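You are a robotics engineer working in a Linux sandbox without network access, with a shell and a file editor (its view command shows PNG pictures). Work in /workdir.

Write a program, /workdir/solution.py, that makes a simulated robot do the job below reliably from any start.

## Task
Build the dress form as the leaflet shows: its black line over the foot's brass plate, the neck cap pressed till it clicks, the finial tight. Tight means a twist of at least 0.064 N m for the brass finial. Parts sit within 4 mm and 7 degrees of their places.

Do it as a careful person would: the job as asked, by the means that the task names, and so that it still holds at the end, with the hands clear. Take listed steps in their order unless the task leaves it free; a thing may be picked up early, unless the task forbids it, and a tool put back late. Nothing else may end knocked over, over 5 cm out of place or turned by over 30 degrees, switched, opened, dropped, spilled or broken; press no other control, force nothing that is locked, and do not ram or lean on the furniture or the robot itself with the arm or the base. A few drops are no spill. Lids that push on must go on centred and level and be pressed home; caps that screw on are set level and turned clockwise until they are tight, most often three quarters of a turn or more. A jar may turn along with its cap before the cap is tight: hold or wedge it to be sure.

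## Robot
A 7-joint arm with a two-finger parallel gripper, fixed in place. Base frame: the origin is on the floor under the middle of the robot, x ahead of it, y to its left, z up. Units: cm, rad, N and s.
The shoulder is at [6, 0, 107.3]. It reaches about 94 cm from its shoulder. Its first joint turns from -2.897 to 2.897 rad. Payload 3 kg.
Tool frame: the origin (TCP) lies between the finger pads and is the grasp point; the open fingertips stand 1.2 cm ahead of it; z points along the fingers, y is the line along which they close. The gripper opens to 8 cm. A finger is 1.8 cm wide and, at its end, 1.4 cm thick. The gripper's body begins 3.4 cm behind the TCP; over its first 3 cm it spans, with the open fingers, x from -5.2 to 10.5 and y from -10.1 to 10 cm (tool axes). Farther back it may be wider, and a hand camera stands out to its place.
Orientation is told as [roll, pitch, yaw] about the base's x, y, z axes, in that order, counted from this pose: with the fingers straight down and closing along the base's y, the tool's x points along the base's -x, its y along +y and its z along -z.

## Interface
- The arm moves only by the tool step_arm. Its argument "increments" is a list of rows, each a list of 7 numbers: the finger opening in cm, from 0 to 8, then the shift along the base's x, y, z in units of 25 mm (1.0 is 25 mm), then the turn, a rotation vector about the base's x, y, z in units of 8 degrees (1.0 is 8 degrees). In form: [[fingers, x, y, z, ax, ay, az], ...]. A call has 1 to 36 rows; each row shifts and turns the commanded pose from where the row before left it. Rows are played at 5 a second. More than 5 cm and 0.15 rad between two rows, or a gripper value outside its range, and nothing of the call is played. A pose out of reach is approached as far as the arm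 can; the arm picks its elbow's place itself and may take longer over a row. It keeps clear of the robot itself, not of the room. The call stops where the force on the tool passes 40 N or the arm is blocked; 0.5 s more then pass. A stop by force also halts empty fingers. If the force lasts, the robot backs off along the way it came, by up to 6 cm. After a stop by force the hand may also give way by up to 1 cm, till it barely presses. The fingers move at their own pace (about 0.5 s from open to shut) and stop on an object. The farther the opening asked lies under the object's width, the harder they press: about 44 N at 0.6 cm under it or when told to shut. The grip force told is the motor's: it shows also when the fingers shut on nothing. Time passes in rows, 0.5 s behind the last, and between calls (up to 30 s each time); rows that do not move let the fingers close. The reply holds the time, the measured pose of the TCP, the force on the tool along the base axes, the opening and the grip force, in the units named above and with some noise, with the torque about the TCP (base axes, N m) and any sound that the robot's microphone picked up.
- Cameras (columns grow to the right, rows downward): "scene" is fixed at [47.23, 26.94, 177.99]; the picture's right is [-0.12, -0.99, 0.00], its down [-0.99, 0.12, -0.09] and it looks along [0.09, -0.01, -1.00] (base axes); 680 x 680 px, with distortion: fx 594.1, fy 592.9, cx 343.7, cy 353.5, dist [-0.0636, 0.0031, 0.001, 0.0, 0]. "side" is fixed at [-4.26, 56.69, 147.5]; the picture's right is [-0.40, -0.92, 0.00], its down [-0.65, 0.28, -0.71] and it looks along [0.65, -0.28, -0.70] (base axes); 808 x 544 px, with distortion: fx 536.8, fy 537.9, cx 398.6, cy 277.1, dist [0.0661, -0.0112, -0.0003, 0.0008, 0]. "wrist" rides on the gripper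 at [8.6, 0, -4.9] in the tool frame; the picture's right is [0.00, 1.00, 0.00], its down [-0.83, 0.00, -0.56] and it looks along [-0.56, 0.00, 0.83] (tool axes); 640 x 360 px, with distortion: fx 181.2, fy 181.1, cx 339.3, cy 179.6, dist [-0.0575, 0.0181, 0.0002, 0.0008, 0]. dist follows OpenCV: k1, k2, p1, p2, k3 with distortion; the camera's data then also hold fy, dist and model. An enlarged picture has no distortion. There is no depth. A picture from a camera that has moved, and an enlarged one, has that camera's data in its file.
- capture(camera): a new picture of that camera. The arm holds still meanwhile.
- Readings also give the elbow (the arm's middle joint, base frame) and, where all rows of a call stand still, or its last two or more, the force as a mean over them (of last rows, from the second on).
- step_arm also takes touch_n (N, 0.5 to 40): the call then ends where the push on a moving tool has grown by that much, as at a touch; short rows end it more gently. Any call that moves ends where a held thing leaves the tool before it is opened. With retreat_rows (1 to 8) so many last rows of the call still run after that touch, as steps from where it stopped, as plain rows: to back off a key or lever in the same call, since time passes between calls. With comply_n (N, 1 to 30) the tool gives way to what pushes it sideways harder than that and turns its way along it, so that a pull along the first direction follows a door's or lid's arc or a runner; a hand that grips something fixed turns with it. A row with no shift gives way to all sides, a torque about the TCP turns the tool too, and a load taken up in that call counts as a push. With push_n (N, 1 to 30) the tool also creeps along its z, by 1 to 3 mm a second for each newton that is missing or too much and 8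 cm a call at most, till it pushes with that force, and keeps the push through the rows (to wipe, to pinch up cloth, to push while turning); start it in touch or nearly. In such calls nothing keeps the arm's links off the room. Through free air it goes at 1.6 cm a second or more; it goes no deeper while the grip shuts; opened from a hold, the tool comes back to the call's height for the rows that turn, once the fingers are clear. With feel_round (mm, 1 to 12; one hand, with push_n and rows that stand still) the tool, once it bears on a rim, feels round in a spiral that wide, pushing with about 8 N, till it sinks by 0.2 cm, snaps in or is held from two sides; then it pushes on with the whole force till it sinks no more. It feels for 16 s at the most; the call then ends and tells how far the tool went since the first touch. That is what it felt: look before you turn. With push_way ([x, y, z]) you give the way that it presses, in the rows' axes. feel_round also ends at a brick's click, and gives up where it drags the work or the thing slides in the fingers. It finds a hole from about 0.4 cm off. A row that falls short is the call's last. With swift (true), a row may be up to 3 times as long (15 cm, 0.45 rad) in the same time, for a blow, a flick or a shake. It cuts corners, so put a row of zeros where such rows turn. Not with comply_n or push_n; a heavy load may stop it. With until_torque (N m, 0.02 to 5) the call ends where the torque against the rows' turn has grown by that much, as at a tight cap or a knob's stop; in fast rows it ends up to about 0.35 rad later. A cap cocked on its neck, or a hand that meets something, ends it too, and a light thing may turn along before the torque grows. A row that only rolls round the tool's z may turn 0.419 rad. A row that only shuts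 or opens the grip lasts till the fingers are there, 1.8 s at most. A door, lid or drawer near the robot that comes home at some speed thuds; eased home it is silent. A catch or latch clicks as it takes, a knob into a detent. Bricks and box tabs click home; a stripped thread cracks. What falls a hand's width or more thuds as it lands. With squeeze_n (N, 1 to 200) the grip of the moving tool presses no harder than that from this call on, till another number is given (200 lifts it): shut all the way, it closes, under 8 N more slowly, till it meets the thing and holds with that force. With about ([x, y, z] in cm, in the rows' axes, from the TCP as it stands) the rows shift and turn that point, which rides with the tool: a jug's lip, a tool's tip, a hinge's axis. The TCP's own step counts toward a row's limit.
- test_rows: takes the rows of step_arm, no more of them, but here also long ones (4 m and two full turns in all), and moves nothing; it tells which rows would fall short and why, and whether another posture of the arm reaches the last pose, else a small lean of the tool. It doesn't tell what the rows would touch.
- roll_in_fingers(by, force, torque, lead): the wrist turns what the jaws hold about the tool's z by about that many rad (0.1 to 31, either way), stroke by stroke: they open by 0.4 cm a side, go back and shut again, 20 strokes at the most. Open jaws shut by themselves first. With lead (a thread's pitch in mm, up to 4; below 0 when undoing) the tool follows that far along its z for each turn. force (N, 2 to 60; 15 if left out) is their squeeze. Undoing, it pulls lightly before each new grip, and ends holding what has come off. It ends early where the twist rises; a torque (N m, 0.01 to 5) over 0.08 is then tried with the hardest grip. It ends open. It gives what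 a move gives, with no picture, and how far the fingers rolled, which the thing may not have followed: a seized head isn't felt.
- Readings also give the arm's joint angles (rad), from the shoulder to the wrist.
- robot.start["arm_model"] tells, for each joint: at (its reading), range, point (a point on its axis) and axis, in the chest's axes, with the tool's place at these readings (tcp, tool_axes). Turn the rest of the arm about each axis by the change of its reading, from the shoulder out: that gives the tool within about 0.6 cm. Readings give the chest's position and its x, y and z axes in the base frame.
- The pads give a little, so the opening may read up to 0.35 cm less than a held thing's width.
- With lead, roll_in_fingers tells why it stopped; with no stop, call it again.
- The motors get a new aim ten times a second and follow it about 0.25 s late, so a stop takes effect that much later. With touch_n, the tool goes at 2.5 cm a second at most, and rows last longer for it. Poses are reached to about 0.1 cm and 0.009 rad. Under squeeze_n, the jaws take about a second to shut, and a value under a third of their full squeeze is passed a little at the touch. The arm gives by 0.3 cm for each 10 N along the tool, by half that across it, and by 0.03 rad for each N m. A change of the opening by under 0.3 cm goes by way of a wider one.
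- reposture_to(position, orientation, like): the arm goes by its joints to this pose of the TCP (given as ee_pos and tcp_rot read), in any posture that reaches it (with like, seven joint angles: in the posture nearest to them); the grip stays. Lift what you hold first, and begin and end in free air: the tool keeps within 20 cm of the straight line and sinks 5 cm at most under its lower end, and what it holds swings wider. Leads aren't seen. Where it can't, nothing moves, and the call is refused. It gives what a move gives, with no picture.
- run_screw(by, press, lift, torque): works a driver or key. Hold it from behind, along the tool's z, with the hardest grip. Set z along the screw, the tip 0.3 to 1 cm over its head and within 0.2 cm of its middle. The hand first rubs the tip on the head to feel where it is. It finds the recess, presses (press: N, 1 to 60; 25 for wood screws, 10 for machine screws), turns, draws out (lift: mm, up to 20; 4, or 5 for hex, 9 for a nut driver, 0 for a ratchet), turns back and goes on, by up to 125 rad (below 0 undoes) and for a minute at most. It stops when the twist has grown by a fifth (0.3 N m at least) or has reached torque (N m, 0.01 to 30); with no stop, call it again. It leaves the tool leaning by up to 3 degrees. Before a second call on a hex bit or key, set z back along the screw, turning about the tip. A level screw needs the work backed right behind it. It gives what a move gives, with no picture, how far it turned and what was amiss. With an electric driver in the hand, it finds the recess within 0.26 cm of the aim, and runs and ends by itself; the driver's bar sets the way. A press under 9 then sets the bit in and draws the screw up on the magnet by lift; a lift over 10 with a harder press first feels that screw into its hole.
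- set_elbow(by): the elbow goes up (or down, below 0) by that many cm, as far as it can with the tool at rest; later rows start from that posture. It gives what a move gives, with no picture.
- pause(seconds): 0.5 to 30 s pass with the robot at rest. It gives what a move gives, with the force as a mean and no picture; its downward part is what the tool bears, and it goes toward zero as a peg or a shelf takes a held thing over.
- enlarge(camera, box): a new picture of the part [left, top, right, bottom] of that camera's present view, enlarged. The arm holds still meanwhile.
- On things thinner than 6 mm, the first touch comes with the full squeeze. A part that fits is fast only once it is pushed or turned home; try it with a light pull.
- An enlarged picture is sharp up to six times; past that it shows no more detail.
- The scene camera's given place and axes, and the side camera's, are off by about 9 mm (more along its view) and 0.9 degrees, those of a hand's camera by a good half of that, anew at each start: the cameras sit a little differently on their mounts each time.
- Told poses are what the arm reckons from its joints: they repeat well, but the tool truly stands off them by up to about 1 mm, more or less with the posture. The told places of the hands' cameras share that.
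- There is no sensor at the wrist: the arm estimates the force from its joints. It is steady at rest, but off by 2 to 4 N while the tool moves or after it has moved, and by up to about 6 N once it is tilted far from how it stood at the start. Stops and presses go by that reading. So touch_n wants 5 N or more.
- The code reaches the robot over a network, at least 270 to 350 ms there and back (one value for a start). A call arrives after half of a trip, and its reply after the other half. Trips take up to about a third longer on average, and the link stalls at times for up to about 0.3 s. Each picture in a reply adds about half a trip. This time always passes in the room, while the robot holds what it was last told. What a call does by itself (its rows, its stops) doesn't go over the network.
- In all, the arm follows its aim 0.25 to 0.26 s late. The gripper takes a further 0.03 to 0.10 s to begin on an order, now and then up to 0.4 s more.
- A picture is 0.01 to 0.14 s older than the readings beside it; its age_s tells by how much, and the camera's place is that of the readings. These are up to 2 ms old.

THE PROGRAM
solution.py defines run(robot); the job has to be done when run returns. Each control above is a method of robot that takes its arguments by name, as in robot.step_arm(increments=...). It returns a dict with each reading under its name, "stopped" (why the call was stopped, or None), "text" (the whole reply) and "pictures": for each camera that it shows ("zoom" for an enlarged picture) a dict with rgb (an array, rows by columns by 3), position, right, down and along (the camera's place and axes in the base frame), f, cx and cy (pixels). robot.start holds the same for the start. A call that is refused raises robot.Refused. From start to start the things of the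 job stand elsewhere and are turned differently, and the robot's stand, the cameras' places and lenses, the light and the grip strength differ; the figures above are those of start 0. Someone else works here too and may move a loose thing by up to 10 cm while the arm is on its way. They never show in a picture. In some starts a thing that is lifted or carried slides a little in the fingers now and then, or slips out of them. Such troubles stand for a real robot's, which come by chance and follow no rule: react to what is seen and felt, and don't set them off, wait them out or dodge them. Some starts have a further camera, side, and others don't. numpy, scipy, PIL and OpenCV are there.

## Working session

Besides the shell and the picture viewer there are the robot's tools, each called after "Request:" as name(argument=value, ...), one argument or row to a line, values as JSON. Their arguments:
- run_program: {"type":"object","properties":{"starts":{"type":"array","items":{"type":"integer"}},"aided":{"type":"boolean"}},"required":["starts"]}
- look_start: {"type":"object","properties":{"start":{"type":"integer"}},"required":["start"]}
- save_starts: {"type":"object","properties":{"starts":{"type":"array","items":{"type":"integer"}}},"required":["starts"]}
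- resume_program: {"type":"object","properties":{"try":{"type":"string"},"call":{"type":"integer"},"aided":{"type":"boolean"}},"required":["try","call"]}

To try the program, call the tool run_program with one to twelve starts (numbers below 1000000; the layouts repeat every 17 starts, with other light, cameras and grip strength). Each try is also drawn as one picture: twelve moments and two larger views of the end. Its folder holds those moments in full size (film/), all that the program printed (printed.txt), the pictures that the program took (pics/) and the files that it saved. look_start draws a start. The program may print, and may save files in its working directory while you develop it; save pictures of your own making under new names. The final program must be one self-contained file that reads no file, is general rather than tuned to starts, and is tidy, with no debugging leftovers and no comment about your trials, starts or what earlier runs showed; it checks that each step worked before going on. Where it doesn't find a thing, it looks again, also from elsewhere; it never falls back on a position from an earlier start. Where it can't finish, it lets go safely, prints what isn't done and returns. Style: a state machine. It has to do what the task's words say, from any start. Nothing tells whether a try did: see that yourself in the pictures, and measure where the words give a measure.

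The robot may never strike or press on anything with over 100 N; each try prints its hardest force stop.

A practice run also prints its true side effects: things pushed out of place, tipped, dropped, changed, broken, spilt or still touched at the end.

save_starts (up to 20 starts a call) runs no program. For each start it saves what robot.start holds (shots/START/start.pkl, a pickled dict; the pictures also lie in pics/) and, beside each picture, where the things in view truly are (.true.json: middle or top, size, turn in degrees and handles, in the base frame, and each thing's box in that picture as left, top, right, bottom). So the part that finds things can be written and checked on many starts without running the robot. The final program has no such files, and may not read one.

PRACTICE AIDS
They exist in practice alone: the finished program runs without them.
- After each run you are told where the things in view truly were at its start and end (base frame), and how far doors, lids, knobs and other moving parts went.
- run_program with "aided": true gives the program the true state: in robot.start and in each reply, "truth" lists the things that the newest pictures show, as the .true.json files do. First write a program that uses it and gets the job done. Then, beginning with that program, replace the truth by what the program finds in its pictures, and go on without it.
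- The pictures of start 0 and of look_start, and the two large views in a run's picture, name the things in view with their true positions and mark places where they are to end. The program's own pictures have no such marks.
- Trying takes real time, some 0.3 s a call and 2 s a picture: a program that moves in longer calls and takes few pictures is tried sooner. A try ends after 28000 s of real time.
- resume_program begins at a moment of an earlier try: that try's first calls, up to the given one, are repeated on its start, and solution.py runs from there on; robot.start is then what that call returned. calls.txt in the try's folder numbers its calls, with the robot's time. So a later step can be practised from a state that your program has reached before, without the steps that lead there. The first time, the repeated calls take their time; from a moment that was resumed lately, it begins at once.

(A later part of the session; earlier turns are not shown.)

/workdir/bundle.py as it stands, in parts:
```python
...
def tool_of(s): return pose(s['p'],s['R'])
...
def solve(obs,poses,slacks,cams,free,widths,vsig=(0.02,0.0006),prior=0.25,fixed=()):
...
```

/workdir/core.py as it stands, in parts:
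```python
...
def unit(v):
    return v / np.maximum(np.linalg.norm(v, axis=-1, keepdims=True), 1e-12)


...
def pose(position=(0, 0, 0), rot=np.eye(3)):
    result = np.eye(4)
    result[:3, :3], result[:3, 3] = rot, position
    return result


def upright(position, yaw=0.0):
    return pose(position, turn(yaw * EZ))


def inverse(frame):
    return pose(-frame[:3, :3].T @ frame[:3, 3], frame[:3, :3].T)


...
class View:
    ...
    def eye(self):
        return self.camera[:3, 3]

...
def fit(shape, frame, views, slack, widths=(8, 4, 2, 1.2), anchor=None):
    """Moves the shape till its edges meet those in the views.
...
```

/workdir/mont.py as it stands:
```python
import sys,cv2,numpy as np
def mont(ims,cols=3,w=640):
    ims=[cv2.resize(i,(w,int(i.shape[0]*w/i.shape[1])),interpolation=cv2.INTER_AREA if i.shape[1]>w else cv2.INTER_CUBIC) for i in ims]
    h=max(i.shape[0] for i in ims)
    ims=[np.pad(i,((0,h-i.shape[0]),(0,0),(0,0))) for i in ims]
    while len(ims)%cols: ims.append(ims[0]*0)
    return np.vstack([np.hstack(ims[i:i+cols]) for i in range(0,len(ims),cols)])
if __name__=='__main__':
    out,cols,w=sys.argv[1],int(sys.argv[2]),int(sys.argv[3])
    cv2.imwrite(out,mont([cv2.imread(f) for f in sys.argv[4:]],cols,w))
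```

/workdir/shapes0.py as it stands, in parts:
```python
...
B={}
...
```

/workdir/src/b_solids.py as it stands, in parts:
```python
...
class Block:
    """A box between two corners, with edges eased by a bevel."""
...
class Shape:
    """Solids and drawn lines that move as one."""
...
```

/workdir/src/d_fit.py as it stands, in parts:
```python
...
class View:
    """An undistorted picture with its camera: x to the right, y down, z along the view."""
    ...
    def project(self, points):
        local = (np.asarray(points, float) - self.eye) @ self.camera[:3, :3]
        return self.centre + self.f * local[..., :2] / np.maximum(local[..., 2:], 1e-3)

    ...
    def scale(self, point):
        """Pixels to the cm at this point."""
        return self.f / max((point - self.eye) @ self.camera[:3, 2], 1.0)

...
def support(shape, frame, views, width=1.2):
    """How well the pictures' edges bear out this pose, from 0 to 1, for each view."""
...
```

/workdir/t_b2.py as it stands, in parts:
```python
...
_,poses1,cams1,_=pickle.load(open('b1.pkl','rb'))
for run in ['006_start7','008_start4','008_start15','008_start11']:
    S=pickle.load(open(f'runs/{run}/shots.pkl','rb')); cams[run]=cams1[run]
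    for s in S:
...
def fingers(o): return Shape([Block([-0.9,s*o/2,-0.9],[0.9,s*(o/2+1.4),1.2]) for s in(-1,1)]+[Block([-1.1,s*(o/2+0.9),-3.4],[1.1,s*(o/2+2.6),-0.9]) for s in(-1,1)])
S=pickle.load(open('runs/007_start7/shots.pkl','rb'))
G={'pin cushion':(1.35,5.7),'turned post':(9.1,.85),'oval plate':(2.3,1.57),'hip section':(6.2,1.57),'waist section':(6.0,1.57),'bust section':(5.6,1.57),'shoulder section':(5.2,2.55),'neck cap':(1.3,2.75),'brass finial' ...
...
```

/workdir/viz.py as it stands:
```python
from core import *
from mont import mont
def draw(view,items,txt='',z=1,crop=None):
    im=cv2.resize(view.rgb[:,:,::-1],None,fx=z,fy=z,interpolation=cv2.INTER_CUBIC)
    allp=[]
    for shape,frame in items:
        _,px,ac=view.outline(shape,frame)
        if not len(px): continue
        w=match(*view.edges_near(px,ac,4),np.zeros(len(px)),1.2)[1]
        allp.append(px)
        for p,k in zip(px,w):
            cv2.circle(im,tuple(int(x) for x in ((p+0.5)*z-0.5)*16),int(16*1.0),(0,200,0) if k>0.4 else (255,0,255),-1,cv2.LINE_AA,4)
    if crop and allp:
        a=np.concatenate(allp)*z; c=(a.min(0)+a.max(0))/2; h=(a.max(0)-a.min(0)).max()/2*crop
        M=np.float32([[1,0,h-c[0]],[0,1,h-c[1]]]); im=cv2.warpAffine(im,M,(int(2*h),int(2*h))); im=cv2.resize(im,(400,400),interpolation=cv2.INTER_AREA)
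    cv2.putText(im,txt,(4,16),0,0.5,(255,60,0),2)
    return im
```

Request:
run_program(
  starts=[111,112,113,114,115,116,117,118],
  aided=true,
)

```text
start 111: the program ran to its end; ended at 16 s after 19 calls; force stops 0; side effects: none; picture: runs/011_start111/film.png
truly, at the start (base frame, cm): dress form foot middle [50.8, 26.7, 75.2], turned 55.0 degrees; pin cushion middle [53.0, 50.9, 75.7], turned -59.0 degrees; turned post middle [43.2, 45.3, 79.6], turned -47.0 degrees; oval plate middle [33.9, 51.1, 76.2], turned 121.0 degrees; hip section middle [87.2, 12.3, 78.2], turned 99.0 degrees; waist section middle [29.2, 64.7, 77.9], turned 105.0 degrees; bust section middle [65.6, 21.6, 77.9], turned -46.0 degrees; shoulder section middle [18.8, 50.2, 78.1], turned -80.0 degrees; neck cap middle [64.5, -2.0, 75.7], turned -160.0 degrees; brass finial middle [76.4, -3.2, 76.2], turned -31.0 degrees; dress form parts board middle [72.5, 11.1, 74.4], turned -37.0 degrees
truly, at the end (base frame, cm): dress form foot middle [50.8, 26.7, 75.2], turned 55.0 degrees; pin cushion middle [53.0, 50.9, 75.7], turned -59.0 degrees; turned post middle [43.2, 45.3, 79.6], turned -47.0 degrees; oval plate middle [33.9, 51.1, 76.2], turned 121.0 degrees; hip section middle [87.2, 12.3, 78.2], turned 99.0 degrees; waist section middle [29.2, 64.7, 77.9], turned 105.0 degrees; bust section middle [65.6, 21.6, 77.9], turned -46.0 degrees; shoulder section middle [18.8, 50.2, 78.1], turned -80.0 degrees; neck cap middle [64.5, -2.0, 75.7], turned -160.0 degrees; brass finial middle [76.4, -3.2, 76.2], turned -31.0 degrees

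start 112: the program ran to its end; ended at 17 s after 19 calls; force stops 0; side effects: none; picture: runs/011_start112/film.png
truly, at the start (base frame, cm): dress form foot middle [50.5, 40.8, 75.2], turned -72.0 degrees; pin cushion middle [16.4, 64.5, 75.6], turned 102.0 degrees; turned post middle [33.0, 48.6, 79.6], turned -45.0 degrees; oval plate middle [39.4, 69.3, 75.4], turned 146.0 degrees; hip section middle [79.3, 17.6, 78.2], turned -51.0 degrees; waist section middle [25.1, 40.9, 78.1], turned -96.0 degrees; bust section middle [43.3, 23.8, 77.1], turned -136.0 degrees; shoulder section middle [25.4, 72.0, 78.1], turned 69.0 degrees; neck cap middle [60.8, 0.4, 75.9], turned -91.0 degrees; brass finial middle [63.2, 28.5, 76.2], turned -6.0 degrees; dress form parts board middle [65.5, 15.2, 74.4], turned -46.0 degrees; dress form leaflet middle [64.5, 55.1, 87.3], turned -46.0 degrees; dress form parts board middle [27.4, 54.2, 75.2], turned -45.0 degrees
truly, at the end (base frame, cm): dress form foot middle [50.5, 40.8, 75.2], turned -72.0 degrees; pin cushion middle [16.4, 64.5, 75.6], turned 102.0 degrees; turned post middle [33.0, 48.6, 79.6], turned -45.0 degrees; oval plate middle [39.4, 69.3, 75.4], turned 146.0 degrees; hip section middle [79.3, 17.6, 78.2], turned -51.0 degrees; waist section middle [25.1, 40.9, 78.1], turned -96.0 degrees; bust section middle [43.3, 23.8, 77.1], turned -136.0 degrees; shoulder section middle [25.4, 72.0, 78.1], turned 69.0 degrees; neck cap middle [60.8, 0.4, 75.9], turned -91.0 degrees; brass finial middle [63.2, 28.5, 76.2], turned -6.0 degrees

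start 113: the program ran to its end; ended at 15 s after 19 calls; force stops 0; side effects: none; picture: runs/011_start113/film.png
truly, at the start (base frame, cm): dress form foot middle [57.7, 28.1, 75.2], turned 155.0 degrees; pin cushion middle [44.5, 59.0, 75.7], turned -44.0 degrees; turned post middle [47.2, 41.5, 79.6], turned -45.0 degrees; oval plate middle [27.8, 47.6, 76.2], turned 158.0 degrees; hip section middle [74.8, 19.8, 78.2], turned 99.0 degrees; waist section middle [34.6, 62.2, 77.9], turned -110.0 degrees; bust section middle [45.9, 18.5, 77.1], turned 132.0 degrees; shoulder section middle [51.3, 49.4, 78.1], turned -21.0 degrees; neck cap middle [73.3, 8.6, 75.9], turned 23.0 degrees; brass finial middle [56.3, 8.7, 75.4], turned 31.0 degrees; dress form parts board middle [41.5, 47.2, 75.2], turned -45.0 degrees; dress form leaflet middle [77.7, 50.1, 87.3], turned -45.0 degrees; dress form parts board middle [78.9, 11.2, 74.4], turned -45.0 degrees
truly, at the end (base frame, cm): dress form foot middle [57.7, 28.1, 75.2], turned 155.0 degrees; pin cushion middle [44.5, 59.0, 75.7], turned -44.0 degrees; turned post middle [47.2, 41.5, 79.6], turned -45.0 degrees; oval plate middle [27.8, 47.6, 76.2], turned 158.0 degrees; hip section middle [74.8, 19.8, 78.2], turned 99.0 degrees; waist section middle [34.6, 62.2, 77.9], turned -110.0 degrees; bust section middle [45.9, 18.5, 77.1], turned 132.0 degrees; shoulder section middle [51.3, 49.4, 78.1], turned -21.0 degrees; neck cap middle [73.3, 8.6, 75.9], turned 23.0 degrees; brass finial middle [56.3, 8.7, 75.4], turned 31.0 degrees

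start 114: the program ran to its end; ended at 14 s after 19 calls; force stops 0; side effects: none; picture: runs/011_start114/film.png
truly, at the start (base frame, cm): dress form foot middle [58.3, 29.3, 75.2], turned -85.0 degrees; pin cushion middle [53.5, 3.8, 75.3], turned -158.0 degrees; turned post middle [43.6, 38.0, 79.6], turned -45.0 degrees; oval plate middle [24.1, 32.6, 75.9], turned 160.0 degrees; hip section middle [82.6, -1.6, 78.2], turned -18.0 degrees; waist section middle [32.0, 38.4, 78.1], turned -50.0 degrees; bust section middle [74.7, 20.3, 77.9], turned 147.0 degrees; shoulder section middle [50.7, 59.8, 77.3], turned -162.0 degrees; neck cap middle [42.2, 19.1, 75.1], turned -64.0 degrees; brass finial middle [50.4, 12.9, 75.4], turned -122.0 degrees; dress form parts board middle [73.8, 5.7, 74.4], turned -51.0 degrees; dress form parts board middle [38.0, 43.6, 75.2], turned -45.0 degrees
truly, at the end (base frame, cm): dress form foot middle [58.3, 29.3, 75.2], turned -85.0 degrees; pin cushion middle [53.5, 3.8, 75.3], turned -158.0 degrees; turned post middle [43.6, 38.0, 79.6], turned -45.0 degrees; oval plate middle [24.1, 32.6, 75.9], turned 160.0 degrees; hip section middle [82.6, -1.6, 78.2], turned -18.0 degrees; waist section middle [32.0, 38.4, 78.1], turned -50.0 degrees; bust section middle [74.7, 20.3, 77.9], turned 147.0 degrees; shoulder section middle [50.7, 59.8, 77.3], turned -162.0 degrees; neck cap middle [42.2, 19.1, 75.1], turned -64.0 degrees; brass finial middle [50.4, 12.9, 75.4], turned -122.0 degrees

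start 115: the program ran to its end; ended at 18 s after 19 calls; force stops 0; side effects: none; picture: runs/011_start115/film.png
truly, at the start (base frame, cm): dress form foot middle [39.8, 22.4, 75.2], turned 173.0 degrees; pin cushion middle [22.9, 28.9, 75.4], turned -153.0 degrees; turned post middle [33.0, 41.5, 79.6], turned -45.0 degrees; oval plate middle [10.4, 51.4, 76.2], turned 53.0 degrees; hip section middle [63.0, 23.4, 78.2], turned 49.0 degrees; waist section middle [31.0, 51.1, 78.1], turned 169.0 degrees; bust section middle [47.4, 36.0, 77.1], turned 123.0 degrees; shoulder section middle [38.3, 63.8, 77.3], turned -151.0 degrees; neck cap middle [75.9, 11.1, 75.9], turned 84.0 degrees; brass finial middle [89.0, 12.3, 75.4], turned 160.0 degrees; dress form parts board middle [27.4, 47.2, 75.2], turned -45.0 degrees
truly, at the end (base frame, cm): dress form foot middle [39.8, 22.4, 75.2], turned 173.0 degrees; pin cushion middle [22.9, 28.9, 75.4], turned -153.0 degrees; turned post middle [33.0, 41.5, 79.6], turned -45.0 degrees; oval plate middle [10.4, 51.4, 76.2], turned 53.0 degrees; hip section middle [63.0, 23.4, 78.2], turned 49.0 degrees; waist section middle [31.0, 51.1, 78.1], turned 169.0 degrees; bust section middle [47.4, 36.0, 77.1], turned 123.0 degrees; shoulder section middle [38.3, 63.8, 77.3], turned -151.0 degrees; neck cap middle [75.9, 11.1, 75.9], turned 84.0 degrees; brass finial middle [89.0, 12.3, 75.4], turned 160.0 degrees

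start 116: the program ran to its end; ended at 17 s after 19 calls; force stops 0; side effects: none; picture: runs/011_start116/film.png
truly, at the start (base frame, cm): dress form foot middle [59.6, 41.0, 75.2], turned -112.0 degrees; pin cushion middle [34.0, 45.9, 75.7], turned -154.0 degrees; turned post middle [43.8, 52.0, 79.6], turned -39.0 degrees; oval plate middle [48.5, 33.2, 75.4], turned -34.0 degrees; hip section middle [64.2, 9.2, 78.1], turned -143.0 degrees; waist section middle [37.8, 75.1, 78.1], turned -30.0 degrees; bust section middle [69.5, 30.3, 77.9], turned 137.0 degrees; shoulder section middle [44.8, 64.4, 78.1], turned -144.0 degrees; neck cap middle [77.5, 10.4, 75.9], turned -77.0 degrees; brass finial middle [49.8, 22.5, 75.4], turned 31.0 degrees; dress form parts board middle [37.6, 57.1, 75.2], turned -39.0 degrees
truly, at the end (base frame, cm): dress form foot middle [59.6, 41.0, 75.2], turned -112.0 degrees; pin cushion middle [34.0, 45.9, 75.7], turned -154.0 degrees; turned post middle [43.8, 52.0, 79.6], turned -39.0 degrees; oval plate middle [48.5, 33.2, 75.4], turned -34.0 degrees; hip section middle [64.2, 9.2, 78.1], turned -143.0 degrees; waist section middle [37.8, 75.1, 78.1], turned -30.0 degrees; bust section middle [69.5, 30.3, 77.9], turned 137.0 degrees; shoulder section middle [44.8, 64.4, 78.1], turned -144.0 degrees; neck cap middle [77.5, 10.4, 75.9], turned -77.0 degrees; brass finial middle [49.8, 22.5, 75.4], turned 31.0 degrees

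start 117: the program ran to its end; ended at 19 s after 19 calls; force stops 0; side effects: none; picture: runs/011_start117/film.png
truly, at the start (base frame, cm): dress form foot middle [45.2, 36.4, 75.2], turned -127.0 degrees; pin cushion middle [37.9, 25.6, 74.9], turned 42.0 degrees; turned post middle [36.9, 51.9, 79.6], turned -47.0 degrees; oval plate middle [16.7, 62.2, 76.2], turned 46.0 degrees; hip section middle [63.0, 2.9, 78.0], turned -114.0 degrees; waist section middle [25.5, 43.9, 78.1], turned -121.0 degrees; bust section middle [70.9, 31.5, 77.9], turned 170.0 degrees; shoulder section middle [30.9, 63.7, 78.1], turned -12.0 degrees; neck cap middle [57.1, 42.0, 75.1], turned 40.0 degrees; brass finial middle [43.0, 21.2, 75.4], turned 177.0 degrees; dress form parts board middle [68.5, 20.6, 74.4], turned -44.0 degrees
truly, at the end (base frame, cm): dress form foot middle [45.2, 36.4, 75.2], turned -127.0 degrees; pin cushion middle [37.9, 25.6, 74.9], turned 42.0 degrees; turned post middle [36.9, 51.9, 79.6], turned -47.0 degrees; oval plate middle [16.7, 62.2, 76.2], turned 46.0 degrees; hip section middle [63.0, 2.9, 78.0], turned -114.0 degrees; waist section middle [25.5, 43.9, 78.1], turned -121.0 degrees; bust section middle [70.9, 31.5, 77.9], turned 170.0 degrees; shoulder section middle [30.9, 63.7, 78.1], turned -12.0 degrees; neck cap middle [57.1, 42.0, 75.1], turned 40.0 degrees; brass finial middle [43.0, 21.2, 75.4], turned 177.0 degrees

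start 118: the program ran to its end; ended at 17 s after 19 calls; force stops 0; side effects: none; picture: runs/011_start118/film.png
truly, at the start (base frame, cm): dress form foot middle [58.4, 26.2, 75.2], turned 73.0 degrees; pin cushion middle [33.1, 39.3, 75.7], turned -164.0 degrees; turned post middle [47.2, 41.5, 79.6], turned -45.0 degrees; oval plate middle [54.7, 40.5, 76.2], turned 53.0 degrees; hip section middle [84.6, 7.9, 78.2], turned -132.0 degrees; waist section middle [33.6, 54.2, 78.1], turned -77.0 degrees; bust section middle [50.5, 14.5, 77.1], turned -63.0 degrees; shoulder section middle [50.0, 61.1, 77.9], turned 13.0 degrees; neck cap middle [75.4, -4.9, 75.9], turned -59.0 degrees; brass finial middle [59.1, -1.3, 75.1], turned -48.0 degrees; dress form parts board middle [41.5, 47.2, 75.2], turned -45.0 degrees
truly, at the end (base frame, cm): dress form foot middle [58.4, 26.2, 75.2], turned 73.0 degrees; pin cushion middle [33.1, 39.3, 75.7], turned -164.0 degrees; turned post middle [47.2, 41.5, 79.6], turned -45.0 degrees; oval plate middle [54.7, 40.5, 76.2], turned 53.0 degrees; hip section middle [84.6, 7.9, 78.2], turned -132.0 degrees; waist section middle [33.6, 54.2, 78.1], turned -77.0 degrees; bust section middle [50.5, 14.5, 77.1], turned -63.0 degrees; shoulder section middle [50.0, 61.1, 77.9], turned 13.0 degrees; neck cap middle [75.4, -4.9, 75.9], turned -59.0 degrees; brass finial middle [59.1, -1.3, 75.1], turned -48.0 degrees
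```

```bash
cd /workdir; cat > data.py <<'E'
import pickle,glob,json,os,numpy as np
from core import *
NAMES={'dress form foot':'foot','pin cushion':'cushion','turned post':'post','oval plate':'plate','hip section':'hip','waist section':'waist','bust section':'bust','shoulder section':'shoulder','neck cap':'cap','brass finial':'finial','dress form leaflet':'leaflet'}
RUNS={int(p.split('start')[1]):p for p in glob.glob('/workdir/runs/01[01]_start*')}
def shots(s): return pickle.load(open(RUNS[s]+'/shots.pkl','rb'))
def layouts():
    L={k:{'boards':{}} for k in range(17)}
    for f in glob.glob('/workdir/shots/*/pics/*.true.json'):
        k=int(f.split('/')[3])%17; T=json.load(open(f)); T=T if isinstance(T,list) else T['things']
        for t in T:
            if t['name'] in NAMES: L[k][NAMES[t['name']]]=t
            elif 'board' in t['name']: L[k]['boards'][tuple(t['centre'])]=t
    return L
E
cat > t1.py <<'E'
from data import *
from mont import mont
L=layouts()
for k in L: print(k,len(L[k]),len(L[k]['boards']),L[k].get('leaflet',{}).get('centre'),L[k].get('leaflet',{}).get('yaw'),[(n,t['tilt']) for n,t in L[k].items() if n!='boards' and t['tilt']>2])
S=shots(102); 
for s in S[5:7]: print({k:v for k,v in s['pic'].items() if k!='rgb'},s['pic']['rgb'].shape)
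ims=[shots(s)[4]['pic']['rgb'][:,:,::-1] for s in range(102,119)]
cv2.imwrite('v/m.png',mont(ims,5,340))
E
python3 t1.py
```

```text
0 12 2 [80.3, 53.8, 87.3] -42.0 [('shoulder', 8)]
1 11 1 None None [('plate', 12)]
2 12 2 [69.0, 44.5, 87.3] -48.0 [('hip', 11), ('waist', 12)]
3 11 2 None None [('plate', 9), ('cap', 26)]
4 12 1 [43.6, 69.1, 87.3] -45.0 [('shoulder', 8)]
5 12 2 [66.9, 53.2, 87.3] -43.0 [('plate', 8), ('hip', 12), ('waist', 12)]
6 11 1 None None [('hip', 8), ('shoulder', 10)]
7 11 2 None None []
8 11 1 None None [('plate', 11), ('hip', 14)]
9 12 1 [75.3, 52.1, 87.3] -47.0 [('waist', 10), ('cap', 32)]
10 12 1 [64.5, 55.1, 87.3] -46.0 [('cushion', 17)]
11 11 1 None None [('waist', 14)]
12 11 1 None None [('cushion', 10), ('plate', 7)]
13 12 2 [63.5, 49.0, 87.3] -43.0 [('cushion', 12), ('plate', 14)]
14 11 1 None None [('hip', 10)]
15 11 1 None None [('hip', 7)]
16 11 2 None None [('shoulder', 9), ('finial', 90)]
{'position': array([ 38.04,  20.84, 179.09]), 'right': array([ 0.2429, -0.97  ,  0.    ]), 'down': array([-0.9484, -0.2375, -0.21  ]), 'along': array([ 0.2037,  0.051 , -0.9777]), 'f': 1591.3, 'cx': 967.5, 'cy': 996.5, 'age_s': 0.073} (680, 680, 3)
{'position': array([ 38.04,  20.84, 179.09]), 'right': array([ 0.2429, -0.97  ,  0.    ]), 'down': array([-0.9484, -0.2375, -0.21  ]), 'along': array([ 0.2037,  0.051 , -0.9777]), 'f': 1641.8, 'cx': 350.4, 'cy': 1005.8, 'age_s': 0.061} (680, 680, 3)
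```

View /workdir/v/m.png

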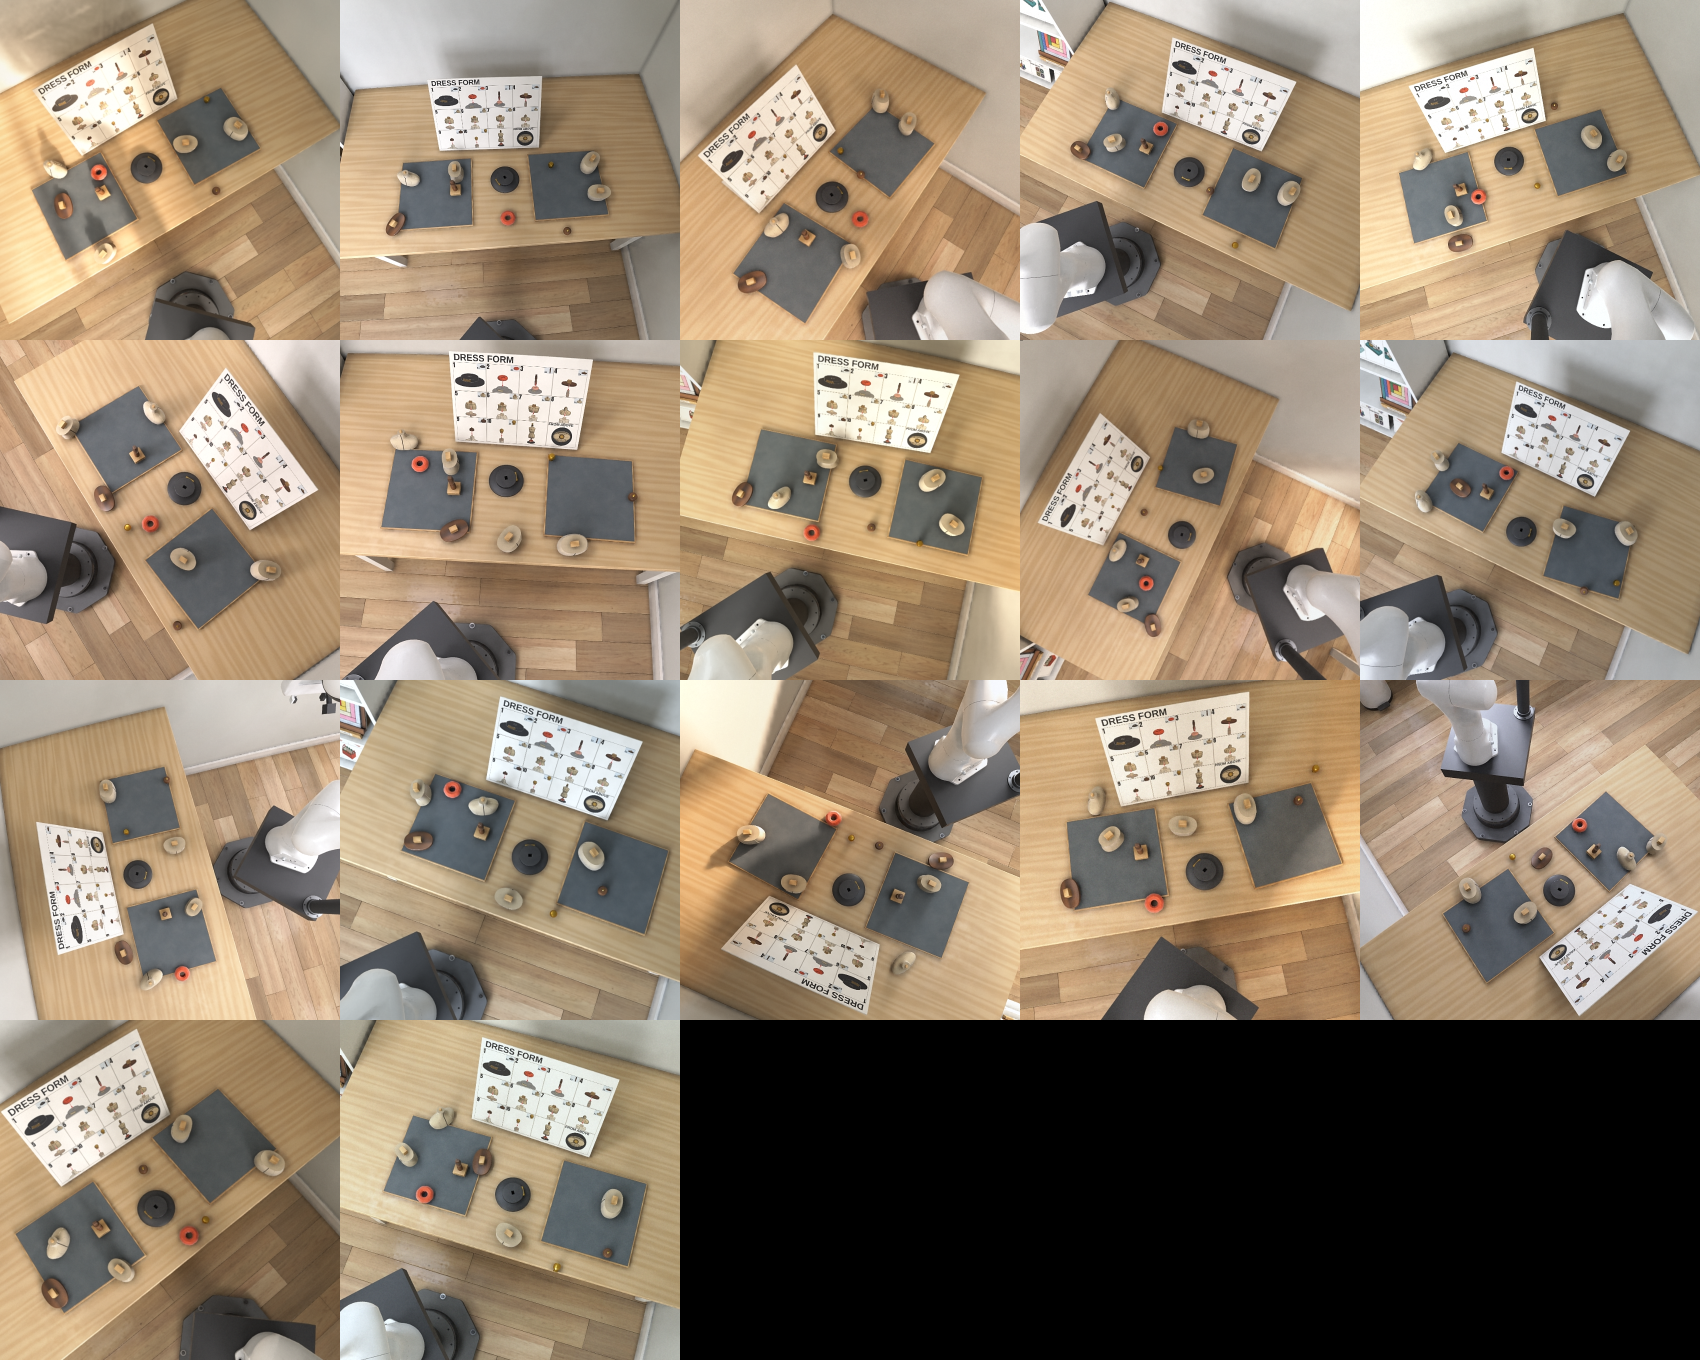

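```bash
cd /workdir; cat > t2.py <<'E'
from data import *
from mont import mont
ims=[]
for run in ['006_start7','008_start4','008_start15','007_start7']:
    S=pickle.load(open(f'runs/{run}/shots.pkl','rb'))
    for s in S:
        if s['tag'].startswith('brass finial'):
            v=View(s['pic']); t=s['truth']['brass finial']
            P=np.array(t['centre']) if run!='007_start7' or 'after' in s['tag'] else s['p']+s['R'][:,2]*0.3
            c=v.project(P); h=v.scale(P)*3.0
            M=np.float32([[1,0,h-c[0]],[0,1,h-c[1]]])*(150/h); im=cv2.warpAffine(v.rgb[:,:,::-1],M,(300,300),flags=cv2.INTER_CUBIC)
            if 'cam' not in s: im=im[::-1,::-1].copy()
            cv2.putText(im,s['tag'][12:]+' %d'%np.degrees(np.arcsin(unit(v.eye-P)[2])),(4,16),0,0.5,(255,0,0),1); ims.append(im)
print(len(ims)); cv2.imwrite('v/m.png',mont(ims[:6]+ims[-10:],6,280))
E
python3 t2.py
```

```text
23
```

View /workdir/v/m.png

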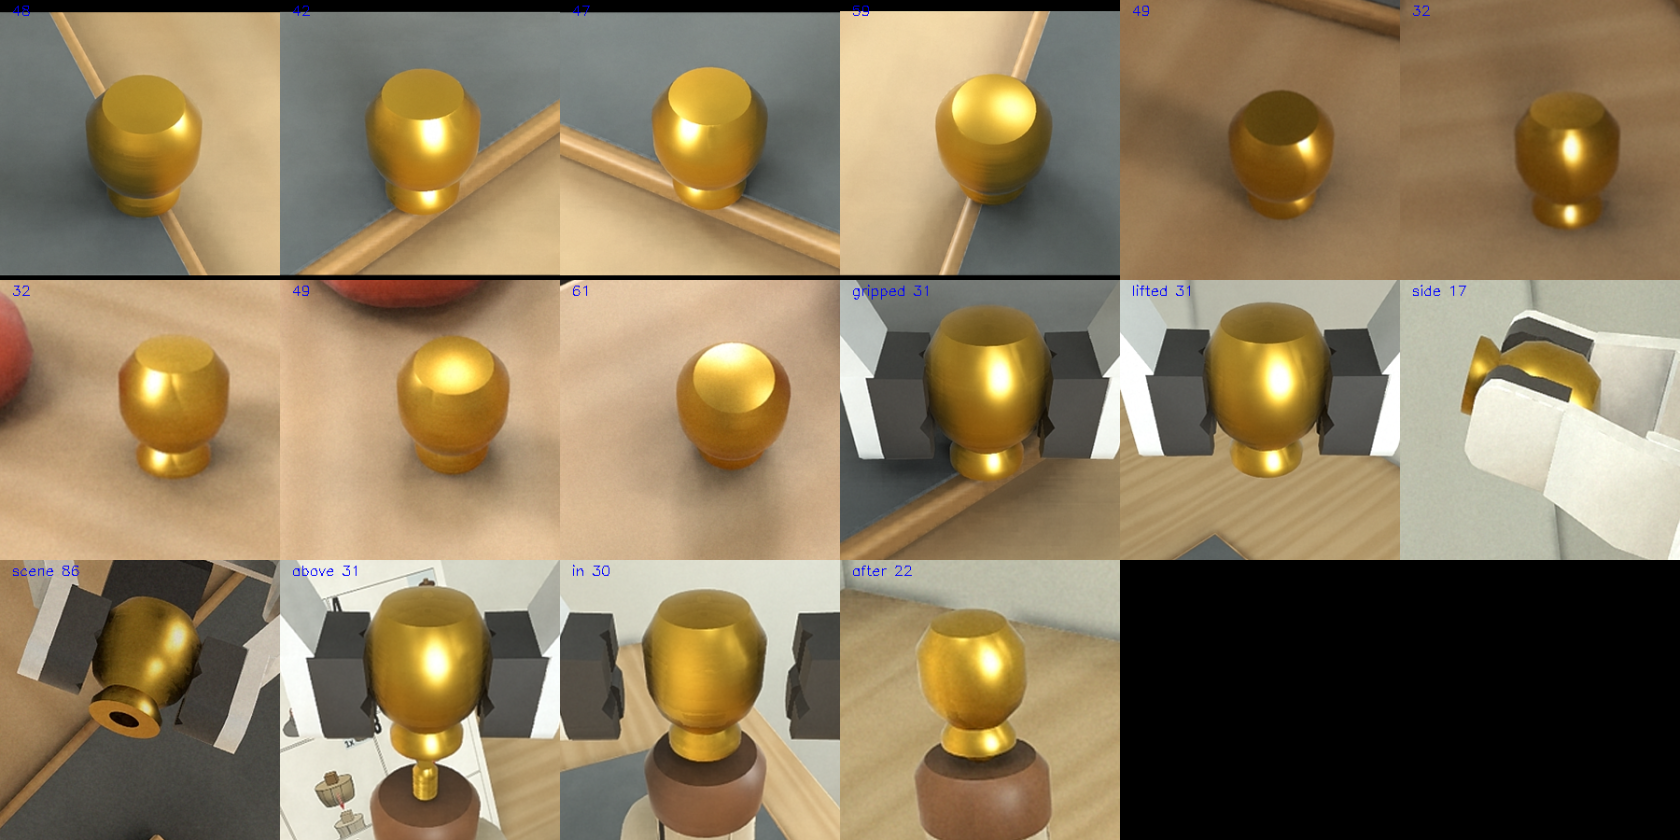

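```bash
cd /workdir; cat > t3.py <<'E'
from bundle import *
import shapes0
P2,poses2,cams2=pickle.load(open('b2.pkl','rb'))
n='brass finial'
P[n]=dict(r0=0.8,z1=0.2,r1=0.8,z2=0.6,r2=0.56,z3=0.9,r3=0.9,z4=1.45,r4=1.12,z5=2.2,r5=1.15,top=2.8,rt=0.8)
obs=[];poses={};slacks={};cams={}
sh=B[n](P[n])
for run in ['006_start7','008_start4','008_start15','008_start11']:
    S=[s for s in pickle.load(open(f'runs/{run}/shots.pkl','rb')) if s['tag']==n]
    if not S: continue
    t=S[0]['truth'][n]; T=upright([*t['centre'][:2],t['foot_top_z'][0]]); vs=[View(s['pic']) for s in S]
    for v in vs: v.camera=v.camera@cams2[run]
    T1=fit(sh,T,vs,[.3,.3,.3,.001,.001,.001],(6,4,2,1.2)); print(run,len(S),np.round(T1[:3,3]-T[:3,3],2),support(sh,T1,vs).round(2),np.round(poses2[run,n][:3,3]-T[:3,3],2))
    poses[run]=T1; slacks[run]=[.2,.2,.2,.001,.001,.001]; cams[run]=np.eye(4)
    for s,v in zip(S,vs): obs.append(dict(view=v,name=n,key=run,cam=run,told=v.camera.copy(),tool=tool_of(s)))
def fingers(o): return Shape([Block([-0.9,s*o/2,-0.9],[0.9,s*(o/2+1.4),1.2]) for s in(-1,1)]+[Block([-1.1,s*(o/2+0.9),-3.4],[1.1,s*(o/2+2.6),-0.9]) for s in(-1,1)])
for i,s in enumerate(pickle.load(open('runs/007_start7/shots.pkl','rb'))):
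    if s['tag'] in (n+' lifted',n+' above',n+' gripped'):
        v=View(s['pic']); tool=tool_of(s); v.camera=v.camera@cams2['006_start7']; v.covers=[(fingers(2.2),tool)]
        T=tool@pose([0,0,1.7],np.diag([-1.,1,-1])); T1=fit(sh,T,[v],[.3,.3,.3,.03,.03,.001],(10,6,4,2,1.2)); print(s['tag'],np.round((inverse(tool)@T1)[:3,3],2),support(sh,T1,[v]))
        poses[i]=T1; slacks[i]=[.1]*3+[.03,.03,.001]; cams[i]=np.eye(4); obs.append(dict(view=v,name=n,key=i,cam=i,told=v.camera.copy(),tool=tool))
solve(obs,poses,slacks,cams,[n],(2,2,1.5,1.5,1.2,1.2),fixed=('top',))
print({k:round(v,3) for k,v in P[n].items()},[round(o['sup'],2) for o in obs])
cv2.imwrite('v/m.png',mont([draw(o['view'],[(B[n](P[n]),poses[o['key']])],'',3,1.2) for o in obs[::3]+obs[-2:]],4,400))
E
python3 t3.py
```

```text
006_start7 4 [ 0.05  0.11 -0.19] [0.53 0.48 0.41 0.66] [0.05 0.11 0.01]
008_start4 6 [ 0.03 -0.03 -0.22] [0.57 0.48 0.71 0.48 0.55 0.61] [ 0.03 -0.04 -0.  ]
008_start15 6 [-0.04  0.11 -0.29] [0.65 0.54 0.77 0.38 0.63 0.31] [-0.03  0.09 -0.02]
008_start11 6 [-0.08 -0.02 -0.19] [0.55 0.59 0.85 0.5  0.63 0.63] [-0.08 -0.02  0.  ]
brass finial gripped [-0.32 -0.01  1.92] [0.5983843]
brass finial lifted [-0.31 -0.    1.87] [0.62425651]
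brass finial above [-0.27 -0.01  1.92] [0.6333683]
{'r0': 0.536, 'z1': 0.251, 'r1': 0.774, 'z2': 0.79, 'r2': 0.64, 'z3': 1.067, 'r3': 0.946, 'z4': 1.458, 'r4': 1.088, 'z5': 2.219, 'r5': 1.128, 'top': 2.8, 'rt': 0.789} [np.float64(0.9), np.float64(0.86), np.float64(0.9), np.float64(0.92), np.float64(0.85), np.float64(0.73), np.float64(0.95), np.float64(0.73), np.float64(0.91), np.float64(0.86), np.float64(0.85), np.float64(0.82), np.float64(0.88), np.float64(0.78), np.float64(0.91), np.float64(0.94), np.float64(0.89), np.float64(0.81), np.float64(0.95), np.float64(0.75), np.float64(0.89), np.float64(0.91), np.float64(0.83), np.float64(0.84), np.float64(0.8)]
```

View /workdir/v/m.png

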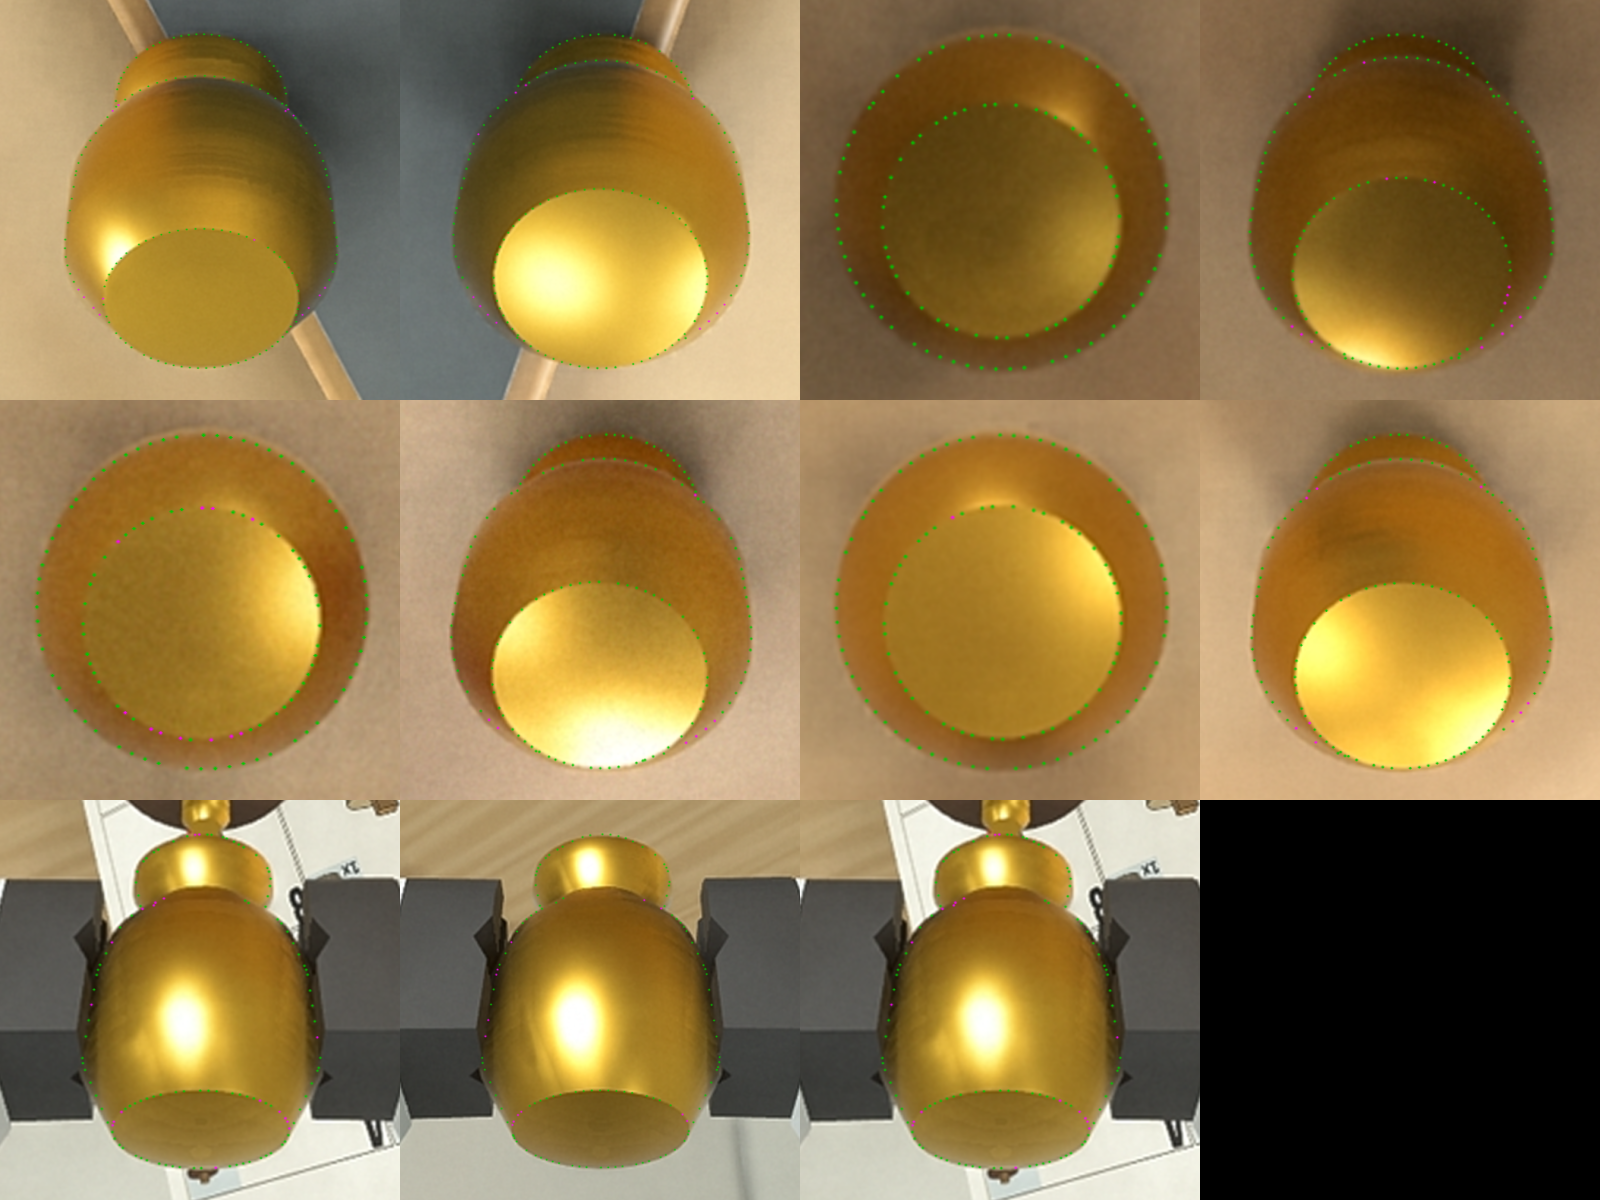

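```bash
cd /workdir; python3 - <<'E'
s=open('t3.py').read()
s=s.replace("P[n]=dict(r0=0.8,z1=0.2,r1=0.8,z2=0.6,r2=0.56,z3=0.9,r3=0.9,z4=1.45,r4=1.12,z5=2.2,r5=1.15,top=2.8,rt=0.8)","P[n]=dict(r0=0.79,z1=0.15,r1=0.76,z2=0.55,r2=0.56,z3=0.86,r3=0.94,z4=1.25,r4=1.11,z5=2.0,r5=1.15,top=2.59,rt=0.79)")
s=s.replace("[.3,.3,.3,.03,.03,.001],(10,6,4,2,1.2)","[.005,.05,.3,.03,.03,.001],(10,6,4,2,1.2)").replace("slacks[i]=[.1]*3+","slacks[i]=[.003,.003,.1]+").replace("fixed=('top',))","fixed=(),vsig=(0.004,0.0003))").replace("(2,2,1.5,1.5,1.2,1.2)","(3,2,2,1.5,1.5,1.2,1.2)")
s=s.replace("[round(o['sup'],2) for o in obs]","np.round([o['sup'] for o in obs],2)")
open('t3.py','w').write(s)
E
python3 t3.py; python3 - <<'E'
import pickle
P,_,_=pickle.load(open('/workdir/b2.pkl','rb'))
for m in P: print(m,{k:round(float(v),3) for k,v in P[m].items()})
E
```

```text
006_start7 4 [0.04 0.11 0.02] [0.68 0.73 0.49 0.75] [0.05 0.11 0.01]
008_start4 6 [ 0.03 -0.04 -0.01] [0.72 0.71 0.65 0.71 0.69 0.73] [ 0.03 -0.04 -0.  ]
008_start15 6 [-0.03  0.11 -0.08] [0.77 0.72 0.76 0.56 0.68 0.32] [-0.03  0.09 -0.02]
008_start11 6 [-0.08 -0.02  0.01] [0.68 0.81 0.84 0.69 0.76 0.7 ] [-0.08 -0.02  0.  ]
brass finial gripped [-0.   -0.02  1.59] [0.76130938]
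brass finial lifted [ 0.01 -0.01  1.55] [0.62093965]
brass finial above [ 0.   -0.01  1.61] [0.64294848]
{'r0': 0.766, 'z1': 0.09, 'r1': 0.775, 'z2': 0.498, 'r2': 0.574, 'z3': 0.706, 'r3': 0.84, 'z4': 1.21, 'r4': 1.086, 'z5': 1.973, 'r5': 1.128, 'top': 2.567, 'rt': 0.788} [0.89 0.87 0.9  0.9  0.84 0.78 0.94 0.83 0.86 0.86 0.83 0.82 0.88 0.85
 0.87 0.93 0.87 0.84 0.94 0.82 0.89 0.91 0.84 0.85 0.77]
dress form foot {'r': 5.752, 'z1': 0.461, 'r1': 5.5, 'z2': 0.6, 'z3': 1.0, 'hub': 3.373, 'top': 2.358, 'hx': 0.609, 'hy': 0.457, 'px': 1.506, 'py': 3.546, 'pz0': 1.446, 'pz1': 2.214}
turned post {'hx': 0.576, 'hy': 0.399, 'r': 0.881, 'za': 1.614, 'zb': 7.808, 'top': 9.366, 'g0': 3.769, 'g1': 4.198, 'g2': 4.695, 'rg': 0.626, 'rb': 0.83, 'bev': 0.0}
pin cushion {'r0': 2.348, 'z1': 0.344, 'r1': 2.714, 'r2': 2.878, 'rt': 2.23, 'ri': 1.381, 'rb': 1.019, 'zb': 1.436, 'top': 1.828}
oval plate {'a': 4.572, 'b': 3.076, 'h': 0.971, 'e': 0.154, 'hx': 1.174, 'hy': 0.782, 'th': 1.917, 'bev': 0.0, 'pw': 2.3}
hip section {'a0': 4.601, 'b0': 3.107, 'y0': 0.089, 'a1': 4.667, 'b1': 3.204, 'y1': 0.135, 'a2': 4.662, 'b2': 3.224, 'y2': 0.164, 'a3': 4.345, 'b3': 3.04, 'y3': 0.108, 'a4': 3.895, 'b4': 2.75, 'y4': 0.039, 'h': 4.787, 'pw': 2.3, 'sw': 0.097, 'sl': 0.02, 'hx': 1.169, 'hy': 0.772, 'th': 1.931, 'bev': 0.0}
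waist section {'a0': 3.904, 'b0': 2.755, 'y0': 0.035, 'a1': 3.556, 'b1': 2.529, 'y1': 0.004, 'a2': 3.239, 'b2': 2.303, 'y2': -0.028, 'a3': 3.152, 'b3': 2.264, 'y3': -0.053, 'a4': 3.332, 'b4': 2.377, 'y4': -0.082, 'a5': 3.542, 'b5': 2.488, 'y5': -0.149, 'h': 4.595, 'pw': 2.3, 'sw': 0.098, 'sl': 0.02, 'hx': 1.15, 'hy': 0.774, 'th': 1.971, 'bev': 0.0}
bust section {'a0': 3.548, 'b0': 2.462, 'y0': -0.129, 'a1': 3.851, 'b1': 2.793, 'y1': -0.32, 'a2': 3.962, 'b2': 3.05, 'y2': -0.457, 'a3': 4.196, 'b3': 2.996, 'y3': -0.296, 'a4': 4.334, 'b4': 2.81, 'y4': -0.095, 'h': 4.199, 'pw': 2.3, 'sw': 0.102, 'sl': 0.02, 'hx': 1.165, 'hy': 0.781, 'th': 1.923, 'bev': 0.0}
shoulder section {'a0': 4.328, 'b0': 2.825, 'y0': -0.104, 'a1': 4.6, 'b1': 2.623, 'y1': -0.005, 'a2': 4.799, 'b2': 2.386, 'y2': 0.068, 'a3': 4.735, 'b3': 2.159, 'y3': 0.081, 'a4': 4.33, 'b4': 1.944, 'y4': 0.087, 'a5': 3.293, 'b5': 1.683, 'y5': 0.105, 'a6': 1.865, 'b6': 1.427, 'y6': 0.092, 'a7': 1.332, 'b7': 1.35, 'y7': 0.045, 'h': 5.786, 'pw': 2.3, 'sw': 0.103, 'sl': 0.02, 'kr': 0.488, 'kz': 6.386, 'kt': 0.382, 'top': 6.575, 'n0': 1.3, 'n1': 1.312, 'n2': 1.284}
neck cap {'r0': 1.385, 'z1': 0.574, 'r': 1.439, 'z2': 1.062, 'rt': 1.196, 'h': 1.407, 'sr': 0.292, 'sz': 2.118, 'st': 0.193, 'top': 2.296}
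brass finial {'r0': 0.786, 'z1': 0.184, 'r1': 0.742, 'z2': 0.566, 'r2': 0.573, 'z3': 0.958, 'r3': 0.96, 'z4': 1.194, 'r4': 1.097, 'z5': 1.984, 'r5': 1.142, 'top': 2.579, 'rt': 0.798}
```

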